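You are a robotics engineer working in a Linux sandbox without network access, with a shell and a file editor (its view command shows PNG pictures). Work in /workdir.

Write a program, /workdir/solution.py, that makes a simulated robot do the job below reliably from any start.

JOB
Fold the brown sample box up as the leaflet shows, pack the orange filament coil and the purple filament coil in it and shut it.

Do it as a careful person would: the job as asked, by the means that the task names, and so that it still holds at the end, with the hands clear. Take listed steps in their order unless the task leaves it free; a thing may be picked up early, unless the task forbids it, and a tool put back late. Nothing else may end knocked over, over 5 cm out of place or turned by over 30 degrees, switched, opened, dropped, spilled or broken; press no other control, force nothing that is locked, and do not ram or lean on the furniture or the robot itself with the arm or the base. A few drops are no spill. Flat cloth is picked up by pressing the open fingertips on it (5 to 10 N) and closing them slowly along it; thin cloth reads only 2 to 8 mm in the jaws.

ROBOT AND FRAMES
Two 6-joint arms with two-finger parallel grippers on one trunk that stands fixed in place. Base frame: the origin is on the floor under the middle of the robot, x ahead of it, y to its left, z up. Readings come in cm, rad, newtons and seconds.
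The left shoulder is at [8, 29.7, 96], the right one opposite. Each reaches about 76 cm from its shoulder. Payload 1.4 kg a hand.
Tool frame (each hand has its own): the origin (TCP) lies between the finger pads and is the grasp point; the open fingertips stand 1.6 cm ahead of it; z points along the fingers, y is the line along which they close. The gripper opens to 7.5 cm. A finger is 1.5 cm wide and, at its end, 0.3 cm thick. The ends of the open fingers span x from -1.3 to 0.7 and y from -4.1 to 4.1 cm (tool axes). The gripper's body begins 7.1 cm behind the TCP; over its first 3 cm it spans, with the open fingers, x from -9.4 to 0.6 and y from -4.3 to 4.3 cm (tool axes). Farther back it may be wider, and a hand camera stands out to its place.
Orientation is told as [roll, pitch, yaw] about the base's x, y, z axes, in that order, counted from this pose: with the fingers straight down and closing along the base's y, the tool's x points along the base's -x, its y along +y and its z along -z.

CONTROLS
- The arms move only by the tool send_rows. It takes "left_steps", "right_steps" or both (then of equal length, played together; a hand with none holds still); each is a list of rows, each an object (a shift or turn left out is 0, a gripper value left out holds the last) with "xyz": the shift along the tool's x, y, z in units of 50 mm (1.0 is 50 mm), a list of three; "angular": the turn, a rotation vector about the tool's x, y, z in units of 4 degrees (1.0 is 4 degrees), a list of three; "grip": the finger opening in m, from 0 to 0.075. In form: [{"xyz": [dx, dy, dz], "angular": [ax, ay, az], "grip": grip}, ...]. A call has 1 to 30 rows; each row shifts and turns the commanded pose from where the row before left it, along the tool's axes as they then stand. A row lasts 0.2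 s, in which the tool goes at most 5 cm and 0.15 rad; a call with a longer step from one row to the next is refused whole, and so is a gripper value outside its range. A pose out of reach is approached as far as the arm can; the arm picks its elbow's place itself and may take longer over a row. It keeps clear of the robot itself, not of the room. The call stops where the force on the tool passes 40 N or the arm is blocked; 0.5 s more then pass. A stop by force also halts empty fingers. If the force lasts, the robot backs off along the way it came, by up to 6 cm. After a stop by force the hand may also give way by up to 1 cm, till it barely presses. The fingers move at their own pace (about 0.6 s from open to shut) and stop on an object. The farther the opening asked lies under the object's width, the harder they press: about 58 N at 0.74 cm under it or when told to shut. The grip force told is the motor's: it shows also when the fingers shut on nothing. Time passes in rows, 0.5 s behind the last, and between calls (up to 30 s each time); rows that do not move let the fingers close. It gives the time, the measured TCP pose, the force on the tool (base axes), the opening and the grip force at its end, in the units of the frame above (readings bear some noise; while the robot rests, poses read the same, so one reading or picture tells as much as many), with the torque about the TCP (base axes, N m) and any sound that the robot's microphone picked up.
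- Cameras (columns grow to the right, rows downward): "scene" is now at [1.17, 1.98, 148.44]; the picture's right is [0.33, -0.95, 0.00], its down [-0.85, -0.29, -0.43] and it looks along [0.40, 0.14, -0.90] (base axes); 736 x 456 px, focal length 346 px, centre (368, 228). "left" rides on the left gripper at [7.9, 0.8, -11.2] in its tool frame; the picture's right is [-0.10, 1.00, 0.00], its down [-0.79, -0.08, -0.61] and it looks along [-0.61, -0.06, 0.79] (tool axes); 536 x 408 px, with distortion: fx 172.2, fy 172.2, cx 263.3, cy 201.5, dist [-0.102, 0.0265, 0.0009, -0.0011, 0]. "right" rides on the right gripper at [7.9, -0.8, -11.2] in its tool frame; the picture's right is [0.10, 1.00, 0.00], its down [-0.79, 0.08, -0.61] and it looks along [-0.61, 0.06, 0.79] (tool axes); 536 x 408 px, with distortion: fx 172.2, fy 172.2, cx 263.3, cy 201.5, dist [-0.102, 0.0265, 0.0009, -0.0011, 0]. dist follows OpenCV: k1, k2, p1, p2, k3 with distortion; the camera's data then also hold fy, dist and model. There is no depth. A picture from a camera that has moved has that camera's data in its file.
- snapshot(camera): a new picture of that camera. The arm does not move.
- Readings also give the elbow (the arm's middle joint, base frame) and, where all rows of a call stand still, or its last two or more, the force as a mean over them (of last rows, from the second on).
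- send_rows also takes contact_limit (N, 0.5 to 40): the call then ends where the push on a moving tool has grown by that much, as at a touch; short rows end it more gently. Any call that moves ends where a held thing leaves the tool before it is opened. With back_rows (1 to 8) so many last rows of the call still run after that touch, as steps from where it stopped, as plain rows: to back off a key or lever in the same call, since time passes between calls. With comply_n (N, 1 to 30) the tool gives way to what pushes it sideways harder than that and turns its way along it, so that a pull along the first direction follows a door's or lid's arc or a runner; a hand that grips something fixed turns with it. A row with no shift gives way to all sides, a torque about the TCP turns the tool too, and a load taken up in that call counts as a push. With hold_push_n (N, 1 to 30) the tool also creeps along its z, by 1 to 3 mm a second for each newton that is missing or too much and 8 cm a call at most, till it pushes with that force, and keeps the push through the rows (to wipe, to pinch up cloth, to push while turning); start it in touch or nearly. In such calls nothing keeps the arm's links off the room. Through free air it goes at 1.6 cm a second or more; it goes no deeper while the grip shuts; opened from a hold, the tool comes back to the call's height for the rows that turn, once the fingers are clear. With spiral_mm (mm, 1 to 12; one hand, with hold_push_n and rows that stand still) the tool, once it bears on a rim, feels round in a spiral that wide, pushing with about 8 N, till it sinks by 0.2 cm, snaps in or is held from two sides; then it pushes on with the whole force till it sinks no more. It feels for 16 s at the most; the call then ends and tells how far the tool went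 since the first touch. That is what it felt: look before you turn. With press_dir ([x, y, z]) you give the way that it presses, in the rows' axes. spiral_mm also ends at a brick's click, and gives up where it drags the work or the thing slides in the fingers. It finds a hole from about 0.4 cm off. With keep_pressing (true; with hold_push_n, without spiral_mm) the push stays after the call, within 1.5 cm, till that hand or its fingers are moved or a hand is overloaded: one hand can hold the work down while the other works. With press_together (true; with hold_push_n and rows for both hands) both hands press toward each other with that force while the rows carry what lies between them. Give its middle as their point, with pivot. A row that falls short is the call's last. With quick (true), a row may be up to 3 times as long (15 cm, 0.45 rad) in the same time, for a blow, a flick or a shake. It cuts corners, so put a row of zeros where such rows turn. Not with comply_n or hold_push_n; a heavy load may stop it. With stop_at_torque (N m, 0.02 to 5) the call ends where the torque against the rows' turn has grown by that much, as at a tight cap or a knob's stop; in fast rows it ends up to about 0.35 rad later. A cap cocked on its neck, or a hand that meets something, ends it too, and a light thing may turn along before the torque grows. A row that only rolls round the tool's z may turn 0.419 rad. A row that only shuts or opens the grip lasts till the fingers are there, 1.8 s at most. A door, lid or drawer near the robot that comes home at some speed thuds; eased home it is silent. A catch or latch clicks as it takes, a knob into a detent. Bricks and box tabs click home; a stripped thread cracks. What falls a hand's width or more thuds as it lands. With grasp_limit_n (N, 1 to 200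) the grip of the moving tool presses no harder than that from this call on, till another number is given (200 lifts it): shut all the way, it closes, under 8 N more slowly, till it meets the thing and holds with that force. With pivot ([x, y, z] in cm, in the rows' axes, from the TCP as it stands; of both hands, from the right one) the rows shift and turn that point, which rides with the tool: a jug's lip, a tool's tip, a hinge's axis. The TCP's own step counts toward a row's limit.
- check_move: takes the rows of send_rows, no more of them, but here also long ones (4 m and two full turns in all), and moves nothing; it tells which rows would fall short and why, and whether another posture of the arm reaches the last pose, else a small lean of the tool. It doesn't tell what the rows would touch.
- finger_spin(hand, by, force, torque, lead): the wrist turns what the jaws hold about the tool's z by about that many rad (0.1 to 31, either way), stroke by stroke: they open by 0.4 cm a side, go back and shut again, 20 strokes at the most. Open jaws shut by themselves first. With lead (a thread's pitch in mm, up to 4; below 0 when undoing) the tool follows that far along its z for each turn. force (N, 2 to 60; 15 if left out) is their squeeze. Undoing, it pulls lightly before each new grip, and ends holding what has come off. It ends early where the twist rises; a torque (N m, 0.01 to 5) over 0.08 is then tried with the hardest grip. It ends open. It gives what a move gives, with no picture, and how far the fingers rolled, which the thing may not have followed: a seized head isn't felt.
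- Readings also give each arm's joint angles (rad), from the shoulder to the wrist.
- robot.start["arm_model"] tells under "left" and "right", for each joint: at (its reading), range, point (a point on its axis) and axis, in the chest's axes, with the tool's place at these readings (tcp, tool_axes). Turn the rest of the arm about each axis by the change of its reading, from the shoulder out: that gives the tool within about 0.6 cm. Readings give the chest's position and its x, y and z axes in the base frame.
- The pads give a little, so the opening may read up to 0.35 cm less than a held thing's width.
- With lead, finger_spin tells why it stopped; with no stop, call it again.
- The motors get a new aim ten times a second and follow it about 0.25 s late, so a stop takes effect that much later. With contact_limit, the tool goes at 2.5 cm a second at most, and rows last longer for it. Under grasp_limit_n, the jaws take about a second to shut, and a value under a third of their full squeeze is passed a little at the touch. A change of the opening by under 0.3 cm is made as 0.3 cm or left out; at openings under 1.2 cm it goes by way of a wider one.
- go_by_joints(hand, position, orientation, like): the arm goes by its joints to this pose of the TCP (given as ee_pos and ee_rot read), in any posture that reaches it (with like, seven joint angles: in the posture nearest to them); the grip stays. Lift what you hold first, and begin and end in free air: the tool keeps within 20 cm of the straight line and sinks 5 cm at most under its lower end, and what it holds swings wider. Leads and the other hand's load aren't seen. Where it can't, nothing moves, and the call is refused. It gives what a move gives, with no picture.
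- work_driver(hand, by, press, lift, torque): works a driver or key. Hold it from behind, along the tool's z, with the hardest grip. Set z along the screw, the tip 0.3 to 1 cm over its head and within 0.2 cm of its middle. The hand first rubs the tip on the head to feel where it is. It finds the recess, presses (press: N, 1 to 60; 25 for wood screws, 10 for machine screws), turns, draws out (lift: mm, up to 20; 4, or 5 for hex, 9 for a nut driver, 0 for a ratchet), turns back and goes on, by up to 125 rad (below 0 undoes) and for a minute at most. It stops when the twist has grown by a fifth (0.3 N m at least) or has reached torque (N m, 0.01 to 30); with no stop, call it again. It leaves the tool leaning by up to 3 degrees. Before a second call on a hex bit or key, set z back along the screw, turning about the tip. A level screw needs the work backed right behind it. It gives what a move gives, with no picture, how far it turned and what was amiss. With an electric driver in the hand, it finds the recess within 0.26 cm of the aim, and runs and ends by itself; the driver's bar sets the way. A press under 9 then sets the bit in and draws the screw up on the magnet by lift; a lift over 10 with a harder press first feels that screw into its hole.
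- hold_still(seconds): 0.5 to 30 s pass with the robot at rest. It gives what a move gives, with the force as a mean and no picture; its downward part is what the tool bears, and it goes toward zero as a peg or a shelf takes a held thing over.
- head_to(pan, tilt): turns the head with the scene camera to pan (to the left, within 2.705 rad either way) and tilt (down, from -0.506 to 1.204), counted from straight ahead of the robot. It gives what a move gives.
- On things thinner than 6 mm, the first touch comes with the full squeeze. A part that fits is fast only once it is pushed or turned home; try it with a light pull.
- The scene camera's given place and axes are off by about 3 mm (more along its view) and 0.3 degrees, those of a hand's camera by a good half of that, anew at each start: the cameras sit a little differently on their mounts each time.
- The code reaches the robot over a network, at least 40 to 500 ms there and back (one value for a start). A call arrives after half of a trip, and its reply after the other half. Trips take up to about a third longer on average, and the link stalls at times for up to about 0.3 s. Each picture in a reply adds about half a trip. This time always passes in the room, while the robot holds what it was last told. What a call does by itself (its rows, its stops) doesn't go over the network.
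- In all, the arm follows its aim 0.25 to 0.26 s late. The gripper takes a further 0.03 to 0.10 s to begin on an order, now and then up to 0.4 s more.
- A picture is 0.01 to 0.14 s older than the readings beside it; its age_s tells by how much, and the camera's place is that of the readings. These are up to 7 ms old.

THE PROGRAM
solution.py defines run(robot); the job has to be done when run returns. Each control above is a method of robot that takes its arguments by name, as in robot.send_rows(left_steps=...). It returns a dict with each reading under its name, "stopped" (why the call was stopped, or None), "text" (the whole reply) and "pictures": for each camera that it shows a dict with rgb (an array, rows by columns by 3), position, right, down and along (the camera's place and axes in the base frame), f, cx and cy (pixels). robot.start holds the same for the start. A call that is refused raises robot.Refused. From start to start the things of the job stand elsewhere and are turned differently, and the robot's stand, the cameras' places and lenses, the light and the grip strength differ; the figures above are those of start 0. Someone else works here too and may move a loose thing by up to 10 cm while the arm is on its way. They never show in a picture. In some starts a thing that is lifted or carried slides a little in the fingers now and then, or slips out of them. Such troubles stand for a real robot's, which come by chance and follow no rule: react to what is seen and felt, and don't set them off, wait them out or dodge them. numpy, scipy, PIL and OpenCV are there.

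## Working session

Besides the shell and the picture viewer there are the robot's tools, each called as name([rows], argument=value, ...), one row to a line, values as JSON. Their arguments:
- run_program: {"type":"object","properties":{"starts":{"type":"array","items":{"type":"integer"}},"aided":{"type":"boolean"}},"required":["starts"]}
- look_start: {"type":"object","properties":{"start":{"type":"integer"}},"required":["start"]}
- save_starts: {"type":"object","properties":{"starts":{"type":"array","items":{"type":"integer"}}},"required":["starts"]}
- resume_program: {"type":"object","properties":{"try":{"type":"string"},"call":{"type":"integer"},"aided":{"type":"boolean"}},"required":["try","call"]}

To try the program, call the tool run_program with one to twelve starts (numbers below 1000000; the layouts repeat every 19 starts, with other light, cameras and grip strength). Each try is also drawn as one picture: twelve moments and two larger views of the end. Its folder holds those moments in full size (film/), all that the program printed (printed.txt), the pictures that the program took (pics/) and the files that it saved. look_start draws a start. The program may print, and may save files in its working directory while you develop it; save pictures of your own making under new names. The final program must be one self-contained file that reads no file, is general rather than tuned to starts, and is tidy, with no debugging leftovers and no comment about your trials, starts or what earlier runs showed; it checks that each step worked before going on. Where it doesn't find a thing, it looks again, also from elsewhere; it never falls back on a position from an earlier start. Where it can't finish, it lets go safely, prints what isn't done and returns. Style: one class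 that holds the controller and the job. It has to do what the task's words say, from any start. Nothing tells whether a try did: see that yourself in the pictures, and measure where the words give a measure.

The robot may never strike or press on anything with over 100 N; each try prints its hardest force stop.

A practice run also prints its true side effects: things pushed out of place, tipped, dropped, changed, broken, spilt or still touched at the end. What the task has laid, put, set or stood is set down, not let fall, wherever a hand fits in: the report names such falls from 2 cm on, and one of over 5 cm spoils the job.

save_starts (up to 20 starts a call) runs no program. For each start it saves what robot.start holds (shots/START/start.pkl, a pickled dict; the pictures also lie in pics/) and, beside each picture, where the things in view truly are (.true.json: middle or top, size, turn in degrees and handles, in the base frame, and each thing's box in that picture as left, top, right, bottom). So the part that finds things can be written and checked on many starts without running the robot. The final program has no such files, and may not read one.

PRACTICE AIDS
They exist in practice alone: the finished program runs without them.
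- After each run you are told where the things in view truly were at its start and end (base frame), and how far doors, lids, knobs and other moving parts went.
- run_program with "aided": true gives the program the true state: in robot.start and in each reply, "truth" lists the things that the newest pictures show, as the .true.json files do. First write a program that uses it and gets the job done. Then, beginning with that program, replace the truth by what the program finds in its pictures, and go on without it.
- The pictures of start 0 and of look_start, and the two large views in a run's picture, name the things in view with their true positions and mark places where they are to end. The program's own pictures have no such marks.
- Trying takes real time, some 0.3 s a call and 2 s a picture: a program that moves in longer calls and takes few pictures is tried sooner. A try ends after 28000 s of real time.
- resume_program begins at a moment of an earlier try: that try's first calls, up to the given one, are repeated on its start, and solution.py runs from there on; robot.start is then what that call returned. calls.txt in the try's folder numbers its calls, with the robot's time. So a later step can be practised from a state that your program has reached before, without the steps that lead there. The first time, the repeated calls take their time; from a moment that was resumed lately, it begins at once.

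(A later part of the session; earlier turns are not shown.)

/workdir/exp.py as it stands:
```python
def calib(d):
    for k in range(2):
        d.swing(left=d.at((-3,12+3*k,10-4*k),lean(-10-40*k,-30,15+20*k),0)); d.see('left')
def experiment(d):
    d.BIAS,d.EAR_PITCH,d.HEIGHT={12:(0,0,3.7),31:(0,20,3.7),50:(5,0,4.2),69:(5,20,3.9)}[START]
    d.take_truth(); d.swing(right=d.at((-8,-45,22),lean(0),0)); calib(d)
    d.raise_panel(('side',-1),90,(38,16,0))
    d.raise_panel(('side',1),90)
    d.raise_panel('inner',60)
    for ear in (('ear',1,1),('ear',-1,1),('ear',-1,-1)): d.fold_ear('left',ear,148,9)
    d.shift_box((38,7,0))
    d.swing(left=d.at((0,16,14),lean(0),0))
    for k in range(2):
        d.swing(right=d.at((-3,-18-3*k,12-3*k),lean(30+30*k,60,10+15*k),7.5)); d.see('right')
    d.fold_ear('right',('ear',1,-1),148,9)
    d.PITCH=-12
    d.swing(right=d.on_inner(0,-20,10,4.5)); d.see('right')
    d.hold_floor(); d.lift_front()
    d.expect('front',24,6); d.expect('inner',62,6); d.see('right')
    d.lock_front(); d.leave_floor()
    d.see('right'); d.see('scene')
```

```bash
cd /workdir; ls; wc -l src/*.py exp.py; cat build.sh; cat src/a_head.py
```

```text
__pycache__
an.py
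build.sh
cal.pkl
cal.py
cal2.pkl
cal2.py
cal3.py
exp.py
feas.py
fr.py
geo.py
kin.py
lag.py
lay.py
ld.py
lib0.py
lib1.py
mont.py
outl.py
pics
runs
shots
solution.py
src
start0
tab.py
tr.py
tr.sh
trk.py
v
vis0.py
  303 src/a_head.py
  274 src/b_ctrl.py
  232 src/c_job.py
  107 src/dev.py
   21 exp.py
  937 total
#!/bin/sh
cd /workdir; cat src/a_head.py src/b_ctrl.py src/c_job.py src/dev.py exp.py > solution.py; python3 -m py_compile solution.py
"""Fold a flat mailer box, pack two filament coils in it and shut it.

Lengths are in cm. The box frame has its origin on the table under the middle of the box's floor:
u runs towards the far side wall, v towards the lid, w up. Side -1 is near the robot, side +1 far.
"""
import re
from collections import namedtuple
from types import SimpleNamespace

import cv2
import numpy as np
from scipy.spatial.transform import Rotation

TABLE = 74.0
CARD = 0.3
TIP = 1.6  # the fingertips stand this far ahead of the TCP
HANDS = ("left", "right")
DOWN = np.diag([-1.0, 1.0, -1.0])
JOINTS = [0, 1, 3, 4, 5, 6]


def unit(vector):
    vector = np.asarray(vector, float)
    return vector / np.maximum(np.linalg.norm(vector, axis=-1, keepdims=True), 1e-9)


def turn(rotvec):
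    """The rotation matrix of a rotation vector."""
    return cv2.Rodrigues(np.asarray(rotvec, float))[0]


def rotvec(matrix):
    return Rotation.from_matrix(matrix).as_rotvec()


def about(axis, degrees):
    return turn(unit(axis) * np.radians(degrees))


def yawed(degrees):
    return about([0, 0, 1], degrees)


def polar(radius, degrees):
    return radius * np.array([np.cos(np.radians(degrees)), np.sin(np.radians(degrees))])


def steps(start, end, most):
    """Evenly spaced values after start up to end, at most so far apart."""
    return np.linspace(start, end, int(abs(end - start) / most) + 2)[1:]


def nearest_rotation(matrix):
    left, _, right = np.linalg.svd(np.asarray(matrix, float))
    return left @ right


def box_panels():
    """name: (parent, a point on the crease, the crease's axis, outline), all on the flat blank."""
    def mirrored(half):
        return half + [(-u, v) for u, v in reversed(half)]

    panels = {
        "floor": (None, (0, 0), (1, 0), mirrored([(7.65, -8.15), (7.65, 8.15)])),
        "front": ("floor", (0, -8.15), (-1, 0), mirrored([(7.65, -13.96), (7.65, -8.15)])),
        "top": ("front", (0, -13.96), (-1, 0), mirrored([(7.35, -14.64), (7.35, -13.96)])),
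        "inner": ("top", (0, -14.64), (-1, 0), mirrored([(7.15, -20.25), (7.3, -14.64)])),
        "back": ("floor", (0, 8.15), (1, 0), mirrored([(7.65, 8.15), (7.65, 13.97)])),
        "lid": ("back", (0, 13.97), (1, 0), mirrored([(7.2, 13.97), (7.2, 29.29)])),
        "flap": ("lid", (0, 29.29), (1, 0), mirrored([(6.75, 29.29), (5.6, 34.3)])),
    }
    side = [(7.65, -7.82), (13.45, -7.82), (13.45, 7.82), (7.65, 7.82)]
    ear = [(7.95, 7.82), (13.25, 7.82), (13.25, 12.1), (12.2, 13.72), (7.95, 13.72)]
    wing = [(7.2, 14.55), (8.2, 14.7), (9.3, 15.4), (10.9, 17.4), (12.2, 19.9), (12.2, 26.6), (7.2, 28.6)]
    for s in (-1, 1):
        panels["side", s] = ("floor", (7.65 * s, 0), (0, -s), [(s * u, v) for u, v in side])
        panels["wing", s] = ("lid", (7.2 * s, 0), (0, -s), [(s * u, v) for u, v in wing])
        for end in (-1, 1):
            panels["ear", s, end] = (("side", s), (0, 7.82 * end), (end, 0), [(s * u, end * v) for u, v in ear])
    return panels


PANELS = box_panels()


def panel_frames(folds):
    """name: (rotation, shift) that carry a point of the flat blank's mid-plane into the box frame."""
    frames = {None: (np.eye(3), np.array([0, 0, CARD / 2]))}
    for name, (parent, point, axis, _) in PANELS.items():
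        rotation, shift = frames[parent]
        fold = about([*axis, 0], folds.get(name, 0.0))
        point = np.array([*point, 0.0])
        frames[name] = (rotation @ fold, shift + rotation @ (point - fold @ point))
    return frames


def panel_sides(name):
    """The start, end and outward normal of each side of a panel's outline."""
    corners = np.array(PANELS[name][3], float)
    ends = np.roll(corners, -1, 0)
    normals = unit((ends - corners)[:, ::-1])  * [1, -1]
    normals *= np.sign(((corners - corners.mean(0)) * normals).sum(1))[:, None]
    return corners, ends, normals


def edge_samples(spacing):
    """Points along cut edges and creases: panel, point, direction, outward normal, is a crease."""
    def on_crease(name, point):
        _, origin, axis, outline = PANELS[name]
        off = np.subtract(outline + [point], origin)
        across, along = off @ [axis[1], -axis[0]], off @ axis
        hinged = along[:-1][np.abs(across[:-1]) < 0.01]
        return name != "floor" and abs(across[-1]) < 0.01 and hinged.min() < along[-1] < hinged.max()

    found = []
    for index, name in enumerate(PANELS):
        children = [child for child in PANELS if PANELS[child][0] == name]
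        for start, end, normal in zip(*panel_sides(name)):
            length = np.linalg.norm(end - start)
            count = int(length / spacing)
            for part in (np.arange(count) + 0.5) / max(count, 1):
                point = start + part * (end - start)
                if not any(on_crease(child, point) for child in children):
                    found.append((index, [*point, 0], [*unit(end - start), 0], [*normal, 0], on_crease(name, point)))
    return [np.array(column) for column in zip(*found)]


SIDES = {name: panel_sides(name) for name in PANELS}
SAMPLES = edge_samples(0.9)
NAMES = list(PANELS)
CARRIED = np.eye(len(NAMES), dtype=bool)  # [panel, crease]: folding that crease moves that panel
for _index, _name in enumerate(NAMES[1:], 1):
    CARRIED[_index] |= CARRIED[NAMES.index(PANELS[_name][0])]

# The estimate: the box's x, y and yaw, the folds (degrees), and for each arm its errors
# (six joint zeros in rad, the base's shift, the camera's shift on its mount), then the head camera's shift and turn.
BOX = slice(0, 3)
FOLDS = slice(3, 3 + len(NAMES))
ERRORS = {"left": slice(FOLDS.stop, FOLDS.stop + 12), "right": slice(FOLDS.stop + 12, FOLDS.stop + 24)}
HEAD = slice(FOLDS.stop + 24, FOLDS.stop + 30)
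SIZE = HEAD.stop
JOINT_FRICTION = np.array([0.006, 0.020, 0.016, 0.032, 0.016, 0.019])  # rad that a joint trails its command
JOINT_STIFFNESS = np.array([8000, 8000, 8000, 760, 760, 760])  # N cm per rad
Waypoint = namedtuple("Waypoint", "position rotation grip push aside step")
Row = namedtuple("Row", "joints grip push aside miss")

# Where the left hand works on the panels that it raises from the table: a point on the crease, the bearing
# away from it, the panel's width, the tool's yaw, and how far the tool may roll there.
Crease = namedtuple("Crease", "place bearing width yaw roll")
CREASES = {"flap": Crease((0, 29.29), 90, 5.0, 0, 60), "inner": Crease((-2, -14.55), -90, 5.7, 0, 45),
           **{("side", s): Crease((7.65 * s, 3), 90 - 90 * s, 5.8, -90, 55) for s in (-1, 1)},
           **{("wing", s): Crease((7.2 * s, 23), 90 - 90 * s, 5.0, -90, 60) for s in (-1, 1)}}


def camera_of(picture):
    axes = nearest_rotation(np.array([picture["right"], picture["down"], picture["along"]]).T)
    return SimpleNamespace(position=np.array(picture["position"], float), axes=axes, f=picture["f"],
                           centre=np.array([picture["cx"], picture["cy"]]), rgb=picture["rgb"],
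                           dist=np.array(picture.get("dist", np.zeros(5)), float))


def project(camera, points):
    local = (points - camera.position) @ camera.axes
    depth = np.maximum(local[..., 2], 1e-3)
    x, y = local[..., 0] / depth, local[..., 1] / depth
    r2 = np.minimum(x * x + y * y, 20)
    k1, k2, p1, p2, k3 = camera.dist
    gain = 1 + r2 * (k1 + r2 * (k2 + r2 * k3))
    return camera.centre + camera.f * np.stack([x * gain + 2 * p1 * x * y + p2 * (r2 + 2 * x * x),
                                                y * gain + 2 * p2 * x * y + p1 * (r2 + 2 * y * y)], -1)


def colour_features(rgb):
    """Brightness, redness and greenness on a log scale, so that the light's strength drops out."""
    log = np.log(cv2.GaussianBlur(rgb.astype(np.float32), (0, 0), 0.6) + 12)
    red, green, blue = cv2.split(log)
    return cv2.merge([(red + green + blue) / 3, 2 * (red - blue), 3 * green - 1.5 * (red + blue)])


def placed_panels(state):
    """Rotation and shift of every panel in the base frame."""
    frames = panel_frames(dict(zip(NAMES, state[FOLDS])))
    yaw = yawed(state[2])
    return (np.array([yaw @ frames[name][0] for name in NAMES]),
            np.array([yaw @ frames[name][1] + [state[0], state[1], TABLE] for name in NAMES]))


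def edge_profiles(camera, features, state, reach, panels=None):
    """For each edge sample in view: how much the picture looks like that edge, reach pixels to either side."""
    rotations, shifts = placed_panels(state)
    chosen = slice(None) if panels is None else panels[SAMPLES[0]]
    panel, point, along, outward, crease = (column[chosen] for column in SAMPLES)
    point, along, outward = (np.einsum("nij,nj->ni", rotations[panel], v) for v in (point, along, outward))
    point += shifts[panel]
    view = unit(camera.position - point)
    distance = np.linalg.norm(camera.position - point, axis=1)
    seen = view @ camera.axes[:, 2] < -0.3
    for index, name in enumerate(NAMES):
        start, eye = (point - shifts[index]) @ rotations[index], (camera.position - shifts[index]) @ rotations[index]
        part = start[:, 2] / (start[:, 2] - eye[2] + 1e-9)
        hit = start[:, :2] + part[:, None] * (eye[:2] - start[:, :2])
        corners, _, normals = SIDES[name]
        inside = ((hit[:, None] - corners) * normals).sum(2).max(1) < 0.3
        seen &= ~(inside & (np.abs(start[:, 2]) > 0.2) & (part > 0) & (part < 1) & (panel != index))
    face = rotations[panel][:, :, 2]
    rim = point + face * np.sign((face * view).sum(1))[:, None] * CARD / 2
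    point = np.where((((outward * view).sum(1) > 0) & ~crease)[:, None], point, rim)
    pixel = project(camera, point)
    seen &= (pixel > 5).all(1) & (pixel < np.array(features.shape[1::-1]) - 5).all(1)
    if seen.sum() < 3:
        return None
    panel, point, along, outward, crease, rim, pixel, distance = (
        v[seen] for v in (panel, point, along, outward, crease, rim, pixel, distance))
    tangent = unit(project(camera, point + 0.1 * along) - pixel)
    normal = tangent[:, ::-1] * [1, -1]
    normal *= np.sign(((project(camera, point + 0.1 * outward) - pixel) * normal).sum(1) + 1e-9)[:, None]
    thickness = np.abs(((project(camera, rim) - pixel) * normal).sum(1))
    scale = np.clip(0.13 * camera.f / distance, 0.75, 2.0)
    offsets = np.arange(-reach, reach + 0.01, 0.5)
    smear = (np.linspace(-2.4, 2.4, 5) * scale[:, None])[:, None, :, None] * tangent[:, None, None]

    def colours(aside):
        grid = pixel[:, None, None] + (offsets + aside[:, None])[:, :, None, None] * normal[:, None, None] + smear
        taken = cv2.remap(features, grid.reshape(len(pixel), -1, 2).astype(np.float32), None, cv2.INTER_LINEAR,
                          borderMode=cv2.BORDER_REPLICATE)
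        return taken.reshape(len(pixel), len(offsets), 5, 3).mean(2)

    inner, middle, outer = (colours(k * (thickness + 1.5 * scale)) for k in (-1, 0, 1))
    before, after = colours(-3 * scale)[..., 0], colours(3 * scale)[..., 0]
    cut = np.linalg.norm(inner - outer, axis=2) + 2 * np.maximum(np.minimum(inner, outer) - middle, 0)[..., 0]
    groove = 2.5 * np.maximum((before + after) / 2 - middle[..., 0] - np.abs(before - after) / 4, 0)
    flat = crease & (np.abs(state[FOLDS])[panel] < 20)
    response = np.sqrt(np.where(flat[:, None], groove, cut)) * ((inner[..., 1] > 0.25) & (outer[..., 1] > 0.15))
    slope = np.stack([((project(camera, point + 0.01 * e) - pixel) * normal).sum(1) / 0.01 for e in np.eye(3)], 1)
    hinges = [(shifts[i] + rotations[i] @ [*PANELS[name][1], 0], rotations[i] @ [*PANELS[name][2], 0])
              for i, name in enumerate(NAMES)]
    by_state = np.zeros((len(pixel), FOLDS.stop))
    by_state[:, :2] = slope[:, :2]
    by_state[:, 2] = np.radians(np.cross(point - [state[0], state[1], 0], slope)[:, 2])
    for index, (origin, axis) in enumerate(hinges[1:], 1):
        by_state[:, FOLDS.start + index] = np.radians(np.cross(point - origin, slope) @ axis) * CARRIED[panel, index]
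    by_camera = -np.hstack([slope, np.cross(point - camera.position, slope)])
    return SimpleNamespace(panel=panel, pixel=pixel, normal=normal, offsets=offsets, response=response,
                           by_state=by_state, by_camera=by_camera)


def arm_of(start, hand):
    model, chest = start["arm_model"][hand], np.array(start["chest position"])
    return SimpleNamespace(at=np.array(model["at"])[JOINTS], limits=np.array(model["range"])[JOINTS],
                           points=np.array(model["point"])[JOINTS] + chest, axes=unit(np.array(model["axis"])[JOINTS]),
                           tcp=np.array(model["tcp"]) + chest, tool=nearest_rotation(np.array(model["tool_axes"]).T))


def forward(arm, joints):
    """The TCP, the tool's axes, and a point on and the direction of each joint's axis."""
    rotation, shift, points, axes = np.eye(3), np.zeros(3), [], []
    for point, axis, angle in zip(arm.points, arm.axes, joints - arm.at):
        points.append(rotation @ point + shift)
        axes.append(rotation @ axis)
        rotation = rotation @ turn(axis * angle)
        shift = points[-1] - rotation @ point
    return rotation @ arm.tcp + shift, rotation @ arm.tool, np.array(points), np.array(axes)


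def jacobian(point, points, axes):
    arms = point - points
    return np.vstack([(axes[:, [1, 2, 0]] * arms[:, [2, 0, 1]] - axes[:, [2, 0, 1]] * arms[:, [1, 2, 0]]).T, axes.T])


def inverse(arm, position, rotation, joints, low, high):
    """Joint angles between low and high for a pose, and by how much (cm) they miss it."""
    weights = np.array([1, 1, 1, 12, 12, 12])
    for _ in range(40):
        tcp, tool, points, axes = forward(arm, joints)
        error = np.r_[position - tcp, cv2.Rodrigues(rotation @ tool.T)[0][:, 0]] * weights
        if error @ error < 1e-4:
            break
        slope = jacobian(tcp, points, axes) * weights[:, None]
        step = np.linalg.solve(slope.T @ slope + 0.5 * np.eye(6), slope.T @ error)
        stuck = ((joints <= low) & (step < 0)) | ((joints >= high) & (step > 0))
        if stuck.any():
            slope[:, stuck] = 0
            step = np.linalg.solve(slope.T @ slope + 0.5 * np.eye(6), slope.T @ error)
        if np.abs(step).max() < 2e-4:
            break
        joints = np.clip(joints + step * min(1, 0.4 / np.abs(step).max()), low, high)
    return joints, np.linalg.norm(error)


def sag(arm, joints):
    """How far the hand's weight bends the wrist joints beyond their readings."""
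    _, tool, points, axes = forward(arm, joints)
    moment = np.cross(points[5] - points, [0, 0, -1.0]) + np.cross(2.2 * tool[:, 2], [0, 0, -1.0])
    return (moment * axes).sum(1) * [0, 0, 0, 0.0025, 0.0025, 0]


def lean(yaw, towards=0.0, tilt=0.0):
    """The upright tool turned by yaw (0: its camera on the -u side), its fingers then tilted towards a bearing."""
    return yawed(towards) @ about([0, -1, 0], tilt) @ yawed(yaw - towards) @ DOWN


class Stuck(Exception):
    """The job cannot go on."""
```

```bash
cd /workdir; cat src/b_ctrl.py
```

```text
class BoxPacker:
    def __init__(self, robot):
        self.robot = robot
        self.now = robot.start
        self.arms = {hand: arm_of(robot.start, hand) for hand in HANDS}
        self.state = np.zeros(SIZE)
        spread = np.zeros(SIZE)
        for hand in HANDS:
            spread[ERRORS[hand]] = [0.025, 0.025, 0.025, 0.05, 0.05, 0.05, 0.5, 0.5, 0.3, 0.12, 0.12, 0.12]
        spread[HEAD] = [0.25, 0.25, 0.35, 0.004, 0.004, 0.004]
        self.cov = np.diag(spread ** 2)
        self.sent = {hand: self.read_pose(hand) for hand in HANDS}
        self.aim = {hand: self.joints(hand) for hand in HANDS}
        self.lead = {hand: np.zeros(6) for hand in HANDS}
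        self.grip = {hand: 7.5 for hand in HANDS}
        self.push = {hand: np.zeros(3) for hand in HANDS}
        self.bias = {hand: np.zeros(6) for hand in HANDS}
        self.unsure = {hand: True for hand in HANDS}

    # ---- arms ----

    def joints(self, hand):
        return np.array(self.now[hand + "_joint angles"])[JOINTS]

    def read_pose(self, hand):
        return (np.array(self.now[hand + "_ee_pos"], float),
                Rotation.from_euler("xyz", self.now[hand + "_ee_rot"]).as_matrix() @ DOWN)

    def true_chain(self, hand, joints, state=None):
        """forward() for these readings, with the arm's estimated errors."""
        errors = (self.state if state is None else state)[ERRORS[hand]]
        tcp, tool, points, axes = forward(self.arms[hand], joints + errors[:6] + sag(self.arms[hand], joints))
        return tcp + errors[6:9], tool, points + errors[6:9], axes

    def pose(self, hand):
        return self.true_chain(hand, self.joints(hand))[:2]

    def aimed(self, hand):
        return self.true_chain(hand, self.aim[hand])[:2]

    def solve(self, hand, position, rotation, joints=None):
        """The readings at which the tool truly has this pose, and by how much it is missed."""
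        arm, errors = self.arms[hand], self.state[ERRORS[hand]]
        joints = self.aim[hand] if joints is None else joints
        offset = errors[:6] + sag(arm, joints)
        low, high = arm.limits[:, 0] + 0.05, arm.limits[:, 1] - 0.05
        low[2] = 0.42
        joints, miss = inverse(arm, position - errors[6:9], rotation, joints + offset, low + offset, high + offset)
        return joints - offset, miss

    def plan(self, hand, waypoints, usual):
        """The rows along straight lines through the waypoints."""
        (position, rotation), joints = self.aimed(hand), self.aim[hand]
        grip, push, rows = self.grip[hand], self.push[hand], []
        for goal in waypoints:
            twist = rotvec(goal.rotation @ rotation.T)
            goal_grip = grip if goal.grip is None else goal.grip
            step = goal.step or usual
            count = int(max(1, np.ceil(max(np.linalg.norm(goal.position - position) / step,
                                           np.linalg.norm(twist) / min(0.11, 0.07 * step),
                                           np.linalg.norm(goal.push - push) / 4, abs(goal_grip - grip) / 2.0))))
            count = 1 if step > 50 else count
            for part in np.arange(1, count + 1) / count:
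                joints, miss = self.solve(hand, position + part * (goal.position - position),
                                          turn(part * twist) @ rotation, joints)
                rows.append(Row(joints, grip + part * (goal_grip - grip), push + part * (goal.push - push), goal.aside, miss))
            position, rotation, grip, push = goal.position, goal.rotation, goal_grip, goal.push
        return rows

    def command(self, hand, row):
        """The pose to command for a row: the soft joints are led by their friction and by the wanted push."""
        arm = self.arms[hand]
        tcp, tool, points, axes = forward(arm, row.joints)
        bias = row.push @ jacobian(tcp + tool @ [0, row.aside, TIP], points, axes)[:3] / JOINT_STIFFNESS
        self.lead[hand] = np.clip(self.lead[hand] + (row.joints + bias - self.aim[hand] - self.bias[hand]) / 0.008, -1, 1)
        self.aim[hand], self.bias[hand], self.grip[hand], self.push[hand] = row.joints, bias, row.grip, row.push
        joints = np.clip(row.joints + bias + self.lead[hand] * JOINT_FRICTION, *(arm.limits + [0.01, -0.01]).T)
        return forward(arm, joints)[:2]

    def play(self, plans, **options):
        """Send the rows; tells whether all of them ran."""
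        sends = {hand: [] for hand in plans}
        history = []
        for index in range(max(map(len, plans.values()))):
            goals = {}
            for hand, rows in plans.items():
                position, rotation = self.command(hand, rows[min(index, len(rows) - 1)])
                goals[hand] = (position - self.sent[hand][0], rotvec(self.sent[hand][1].T @ rotation))
            count = int(max(max(np.linalg.norm(shift) / 4.9, np.linalg.norm(twist) / 0.147)
                            for shift, twist in goals.values()) / (3 if options.get("quick") else 1)) + 1
            for _ in range(count):
                for hand, (shift, twist) in goals.items():
                    position, rotation = self.sent[hand]
                    sends[hand].append({"xyz": (shift @ rotation / count / 5).tolist(),
                                        "angular": (np.degrees(twist) / count / 4).tolist(),
                                        "grip": float(np.clip(self.grip[hand] / 100, 0, 0.075))})
                    self.sent[hand] = (position + shift / count, rotation @ turn(twist / count))
                history.append(dict(self.sent))
        for first in range(0, len(history), 30):
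            self.now = self.robot.send_rows(**{hand + "_steps": rows[first:first + 30] for hand, rows in sends.items()},
                                            **options)
            short = re.search(r"as far as the arm can: rows? (\d+)", self.now["text"])
            if short or self.now["stopped"]:
                for hand in plans:
                    self.sent[hand] = self.read_pose(hand) if self.now["stopped"] else history[first + int(short[1]) - 1][hand]
                    self.aim[hand], self.unsure[hand] = self.joints(hand), True
                    self.lead[hand], self.bias[hand], self.push[hand] = np.zeros(6), np.zeros(6), np.zeros(3)
                return False
        return True

    def anchor(self, hand):
        """In free air: command the present pose anew, so that the commanded pose is known again."""
        position, rotation = self.read_pose(hand)
        self.now = self.robot.go_by_joints(hand=hand, position=position.tolist(), orientation=self.now[hand + "_ee_rot"],
                                           like=self.now[hand + "_joint angles"])
        self.sent[hand], self.aim[hand], self.unsure[hand] = (position, rotation), self.joints(hand), False
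        self.lead[hand], self.bias[hand], self.push[hand] = np.zeros(6), np.zeros(6), np.zeros(3)

    def move(self, step=2.5, left=None, right=None, **options):
        return self.play({hand: self.plan(hand, points, step) for hand, points in zip(HANDS, (left, right)) if points},
                         **options)

    def swing(self, **goals):
        """Go through free air by the joints."""
        plans, ends = {}, {}
        for hand, goal in goals.items():
            if self.unsure[hand]:
                self.anchor(hand)
            ends[hand] = self.solve(hand, goal.position, goal.rotation)
        count = int(max(np.abs(joints - self.aim[hand]).max() for hand, (joints, _) in ends.items()) / 0.08) + 2
        for hand, (joints, miss) in ends.items():
            grip = self.grip[hand] if goals[hand].grip is None else goals[hand].grip
            plans[hand] = [Row(self.aim[hand] + part * (joints - self.aim[hand]), grip, np.zeros(3), 0.0, miss)
                           for part in np.arange(1, count + 1) / count]
        return self.play(plans)

    # ---- the box frame ----

    def point(self, u, v, w):
        return yawed(self.state[2]) @ [u, v, w] + [self.state[0], self.state[1], TABLE]

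    def local(self, point):
        return (point - self.point(0, 0, 0)) @ yawed(self.state[2])

    def at(self, tip, rotation, grip=None, aside=0.0, push=(0, 0, 0), step=None):
        """The waypoint that puts the fingertips (or a point aside of them along the tool's y) at a place on the box."""
        rotation = yawed(self.state[2]) @ rotation
        return Waypoint(self.point(*tip) - rotation @ [0, aside, TIP], rotation, grip, yawed(self.state[2]) @ push,
                        aside, step)

    def tip(self, hand, aside=0.0):
        position, rotation = self.pose(hand)
        return self.local(position + rotation @ [0, aside, TIP])

    def fold(self, name):
        return self.state[FOLDS.start + NAMES.index(name)]

    def expect(self, name, angle, spread):
        index = FOLDS.start + NAMES.index(name)
        self.cov[index, :] = self.cov[:, index] = 0
        self.state[index], self.cov[index, index] = angle, spread ** 2

    def loosen(self, shift, yaw):
        self.cov[BOX, BOX] += np.diag([shift, shift, yaw]) ** 2

    # ---- seeing ----

    def picture(self, name):
        return camera_of(self.robot.snapshot(camera=name)["pictures"][name])

    def corrected(self, name, camera, state):
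        """The camera where it truly is by this state, and how its shift and turn depend on the state.

        Six more entries behind the state hold what the arm's errors do not explain in this one picture."""
        slope = np.hstack([np.zeros((6, SIZE)), np.eye(6)])
        position, axes = camera.position, camera.axes
        if name in HANDS:
            read_tcp, read_tool = forward(self.arms[name], self.joints(name))[:2]
            tcp, tool, points, joint_axes = self.true_chain(name, self.joints(name), state)
            position = tcp + tool @ ((position - read_tcp) @ read_tool + state[ERRORS[name]][9:])
            axes = tool @ read_tool.T @ axes
            slope[:, ERRORS[name]] = np.hstack([jacobian(position, points, joint_axes),
                                                np.vstack([np.hstack([np.eye(3), tool]), np.zeros((3, 6))])])
        else:
            position, axes = position + state[HEAD][:3], turn(state[HEAD][3:]) @ axes
            slope[:, HEAD] = np.eye(6)
        moved = {"position": position + state[SIZE:SIZE + 3], "axes": turn(state[SIZE + 3:]) @ axes}
        return SimpleNamespace(**{**vars(camera), **moved}), slope

    def track(self, name, camera, slack=1):
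        """Fit the box's edges to a picture and update the estimate; gives the share of edges that were found."""
        features = colour_features(camera.rgb)
        prior = np.r_[self.state, np.zeros(6)]
        cov = np.diag(np.r_[np.zeros(SIZE), np.repeat([0.12 * slack, 0.006 * slack] if name in HANDS else [0.02, 0.0003], 3) ** 2] + 1e-8)
        cov[:SIZE, :SIZE] += self.cov
        information = np.linalg.inv(cov)
        state = prior.copy()
        spreads = np.sqrt(np.diag(cov)[FOLDS])

        def look(reach, panels=None):
            view, slope = self.corrected(name, camera, state)
            edges = edge_profiles(view, features, state, reach, panels)
            if edges is not None:
                edges.slope = edges.by_camera @ slope
                edges.slope[:, :FOLDS.stop] += edges.by_state
            return edges

        sure = ~(CARRIED & (spreads > 4)).any(1)
        edges = look(1, sure)
        if edges is not None:
            rigid = cov.copy()
            rigid[FOLDS, :] = rigid[:, FOLDS] = 0
            doubt = np.sqrt(np.percentile(np.einsum("ni,ij,nj->n", edges.slope, rigid, edges.slope), 75))
            if doubt > 2:
                state += self.best_guess(look(min(int(3 * doubt) + 3, 45), sure), rigid)
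        for index in np.flatnonzero(spreads > 4):
            sure = ~(CARRIED & (spreads > 4) & (np.arange(len(NAMES)) > index)).any(1)
            angles = state[FOLDS.start + index] + np.arange(-9 * spreads[index], 4.01 * spreads[index], 2.5)
            scores = []
            for angle in angles[angles > -4]:
                state[FOLDS.start + index] = angle
                edges = look(2, CARRIED[:, index] & sure)
                found = 0 if edges is None else (np.minimum(edges.response.max(1), 0.7) - 0.3)[edges.response.any(1)].sum()
                scores.append(found - min(0.15 * ((angle - prior[FOLDS.start + index]) / spreads[index]) ** 2, 1.2))
            state[FOLDS.start + index] = angles[angles > -4][np.argmax(scores)]
        for reach in (8, 5, 4, 3, 3):
            edges = look(reach)
            if edges is None:
                return 0.0
            response = np.maximum(edges.response - 0.12 - (reach > 5) * np.median(edges.response, 1, keepdims=True), 0)
            step = np.zeros(len(state))
            for width in reach / np.array([2, 2, 3]):
                expected = edges.slope @ step
                peak = (response * np.exp(-(edges.offsets - expected[:, None]) ** 2 / (2 * max(width, 1.5) ** 2))).argmax(1)
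                near = response ** 4 * (np.abs(edges.offsets - edges.offsets[peak][:, None]) < 1.6)
                offset = near @ edges.offsets / (near.sum(1) + 1e-12)
                weight = np.minimum(response[np.arange(len(peak)), peak] / 0.2, 1)
                weight = weight / (1 + ((offset - expected) / max(width / 2, 0.7)) ** 2)
                total = edges.slope.T @ (edges.slope * weight[:, None]) / 4 + information
                step = np.linalg.solve(total, edges.slope.T @ (weight * offset) / 4 - information @ (state - prior))
            state += step
        counted = edges.response.any(1)
        self.found = dict(zip(NAMES, np.bincount(edges.panel, weight > 0.4, len(NAMES))))
        self.fit = (self.corrected(name, camera, state)[0], state, edges, offset, weight)
        share = (weight > 0.4).sum() / (counted.sum() + 20)
        if share > 0.4:
            self.state, self.cov = state[:SIZE], np.linalg.inv(total)[:SIZE, :SIZE]
        return share

    @staticmethod
    def best_guess(edges, cov):
        """The step within a wide uncertainty that lays most edges on something like them."""
        random = np.random.default_rng(0)
        values, vectors = np.linalg.eigh(cov)
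        root = vectors * np.sqrt(np.maximum(values, 0))
        _, strengths, directions = np.linalg.svd(edges.slope @ root, full_matrices=False)
        basis = root @ directions[:6].T
        slope = edges.slope @ basis
        strengths = np.maximum(strengths[:basis.shape[1]] / np.sqrt(len(slope)), 1e-3)
        response = np.maximum(np.minimum(edges.response, 0.7) - np.median(edges.response, 1, keepdims=True), 0)
        guesses = random.normal(size=(6000, basis.shape[1])) * 1.3
        for blur, keep in ((4, 150), (3, 60), (2, 20), (1, 5), (0.7, 1)):
            smooth = cv2.GaussianBlur(response, (0, 0), sigmaX=2 * blur, sigmaY=1e-3) * np.sqrt(blur + 1)
            index = np.rint((guesses @ slope.T - edges.offsets[0]) * 2).astype(int).clip(0, len(edges.offsets) - 1)
            score = smooth[np.arange(len(slope)), index].sum(1) - 0.3 * (guesses ** 2).sum(1)
            best = guesses[np.argsort(-score)[:keep]]
            guesses = np.repeat(best, 3000 // keep, 0)
            guesses = np.vstack([best, guesses + random.normal(size=guesses.shape) * np.minimum(0.5 * blur / strengths, 0.5)])
        return basis @ best[0]

    def see(self, name):
        return self.track(name, self.picture(name))
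```

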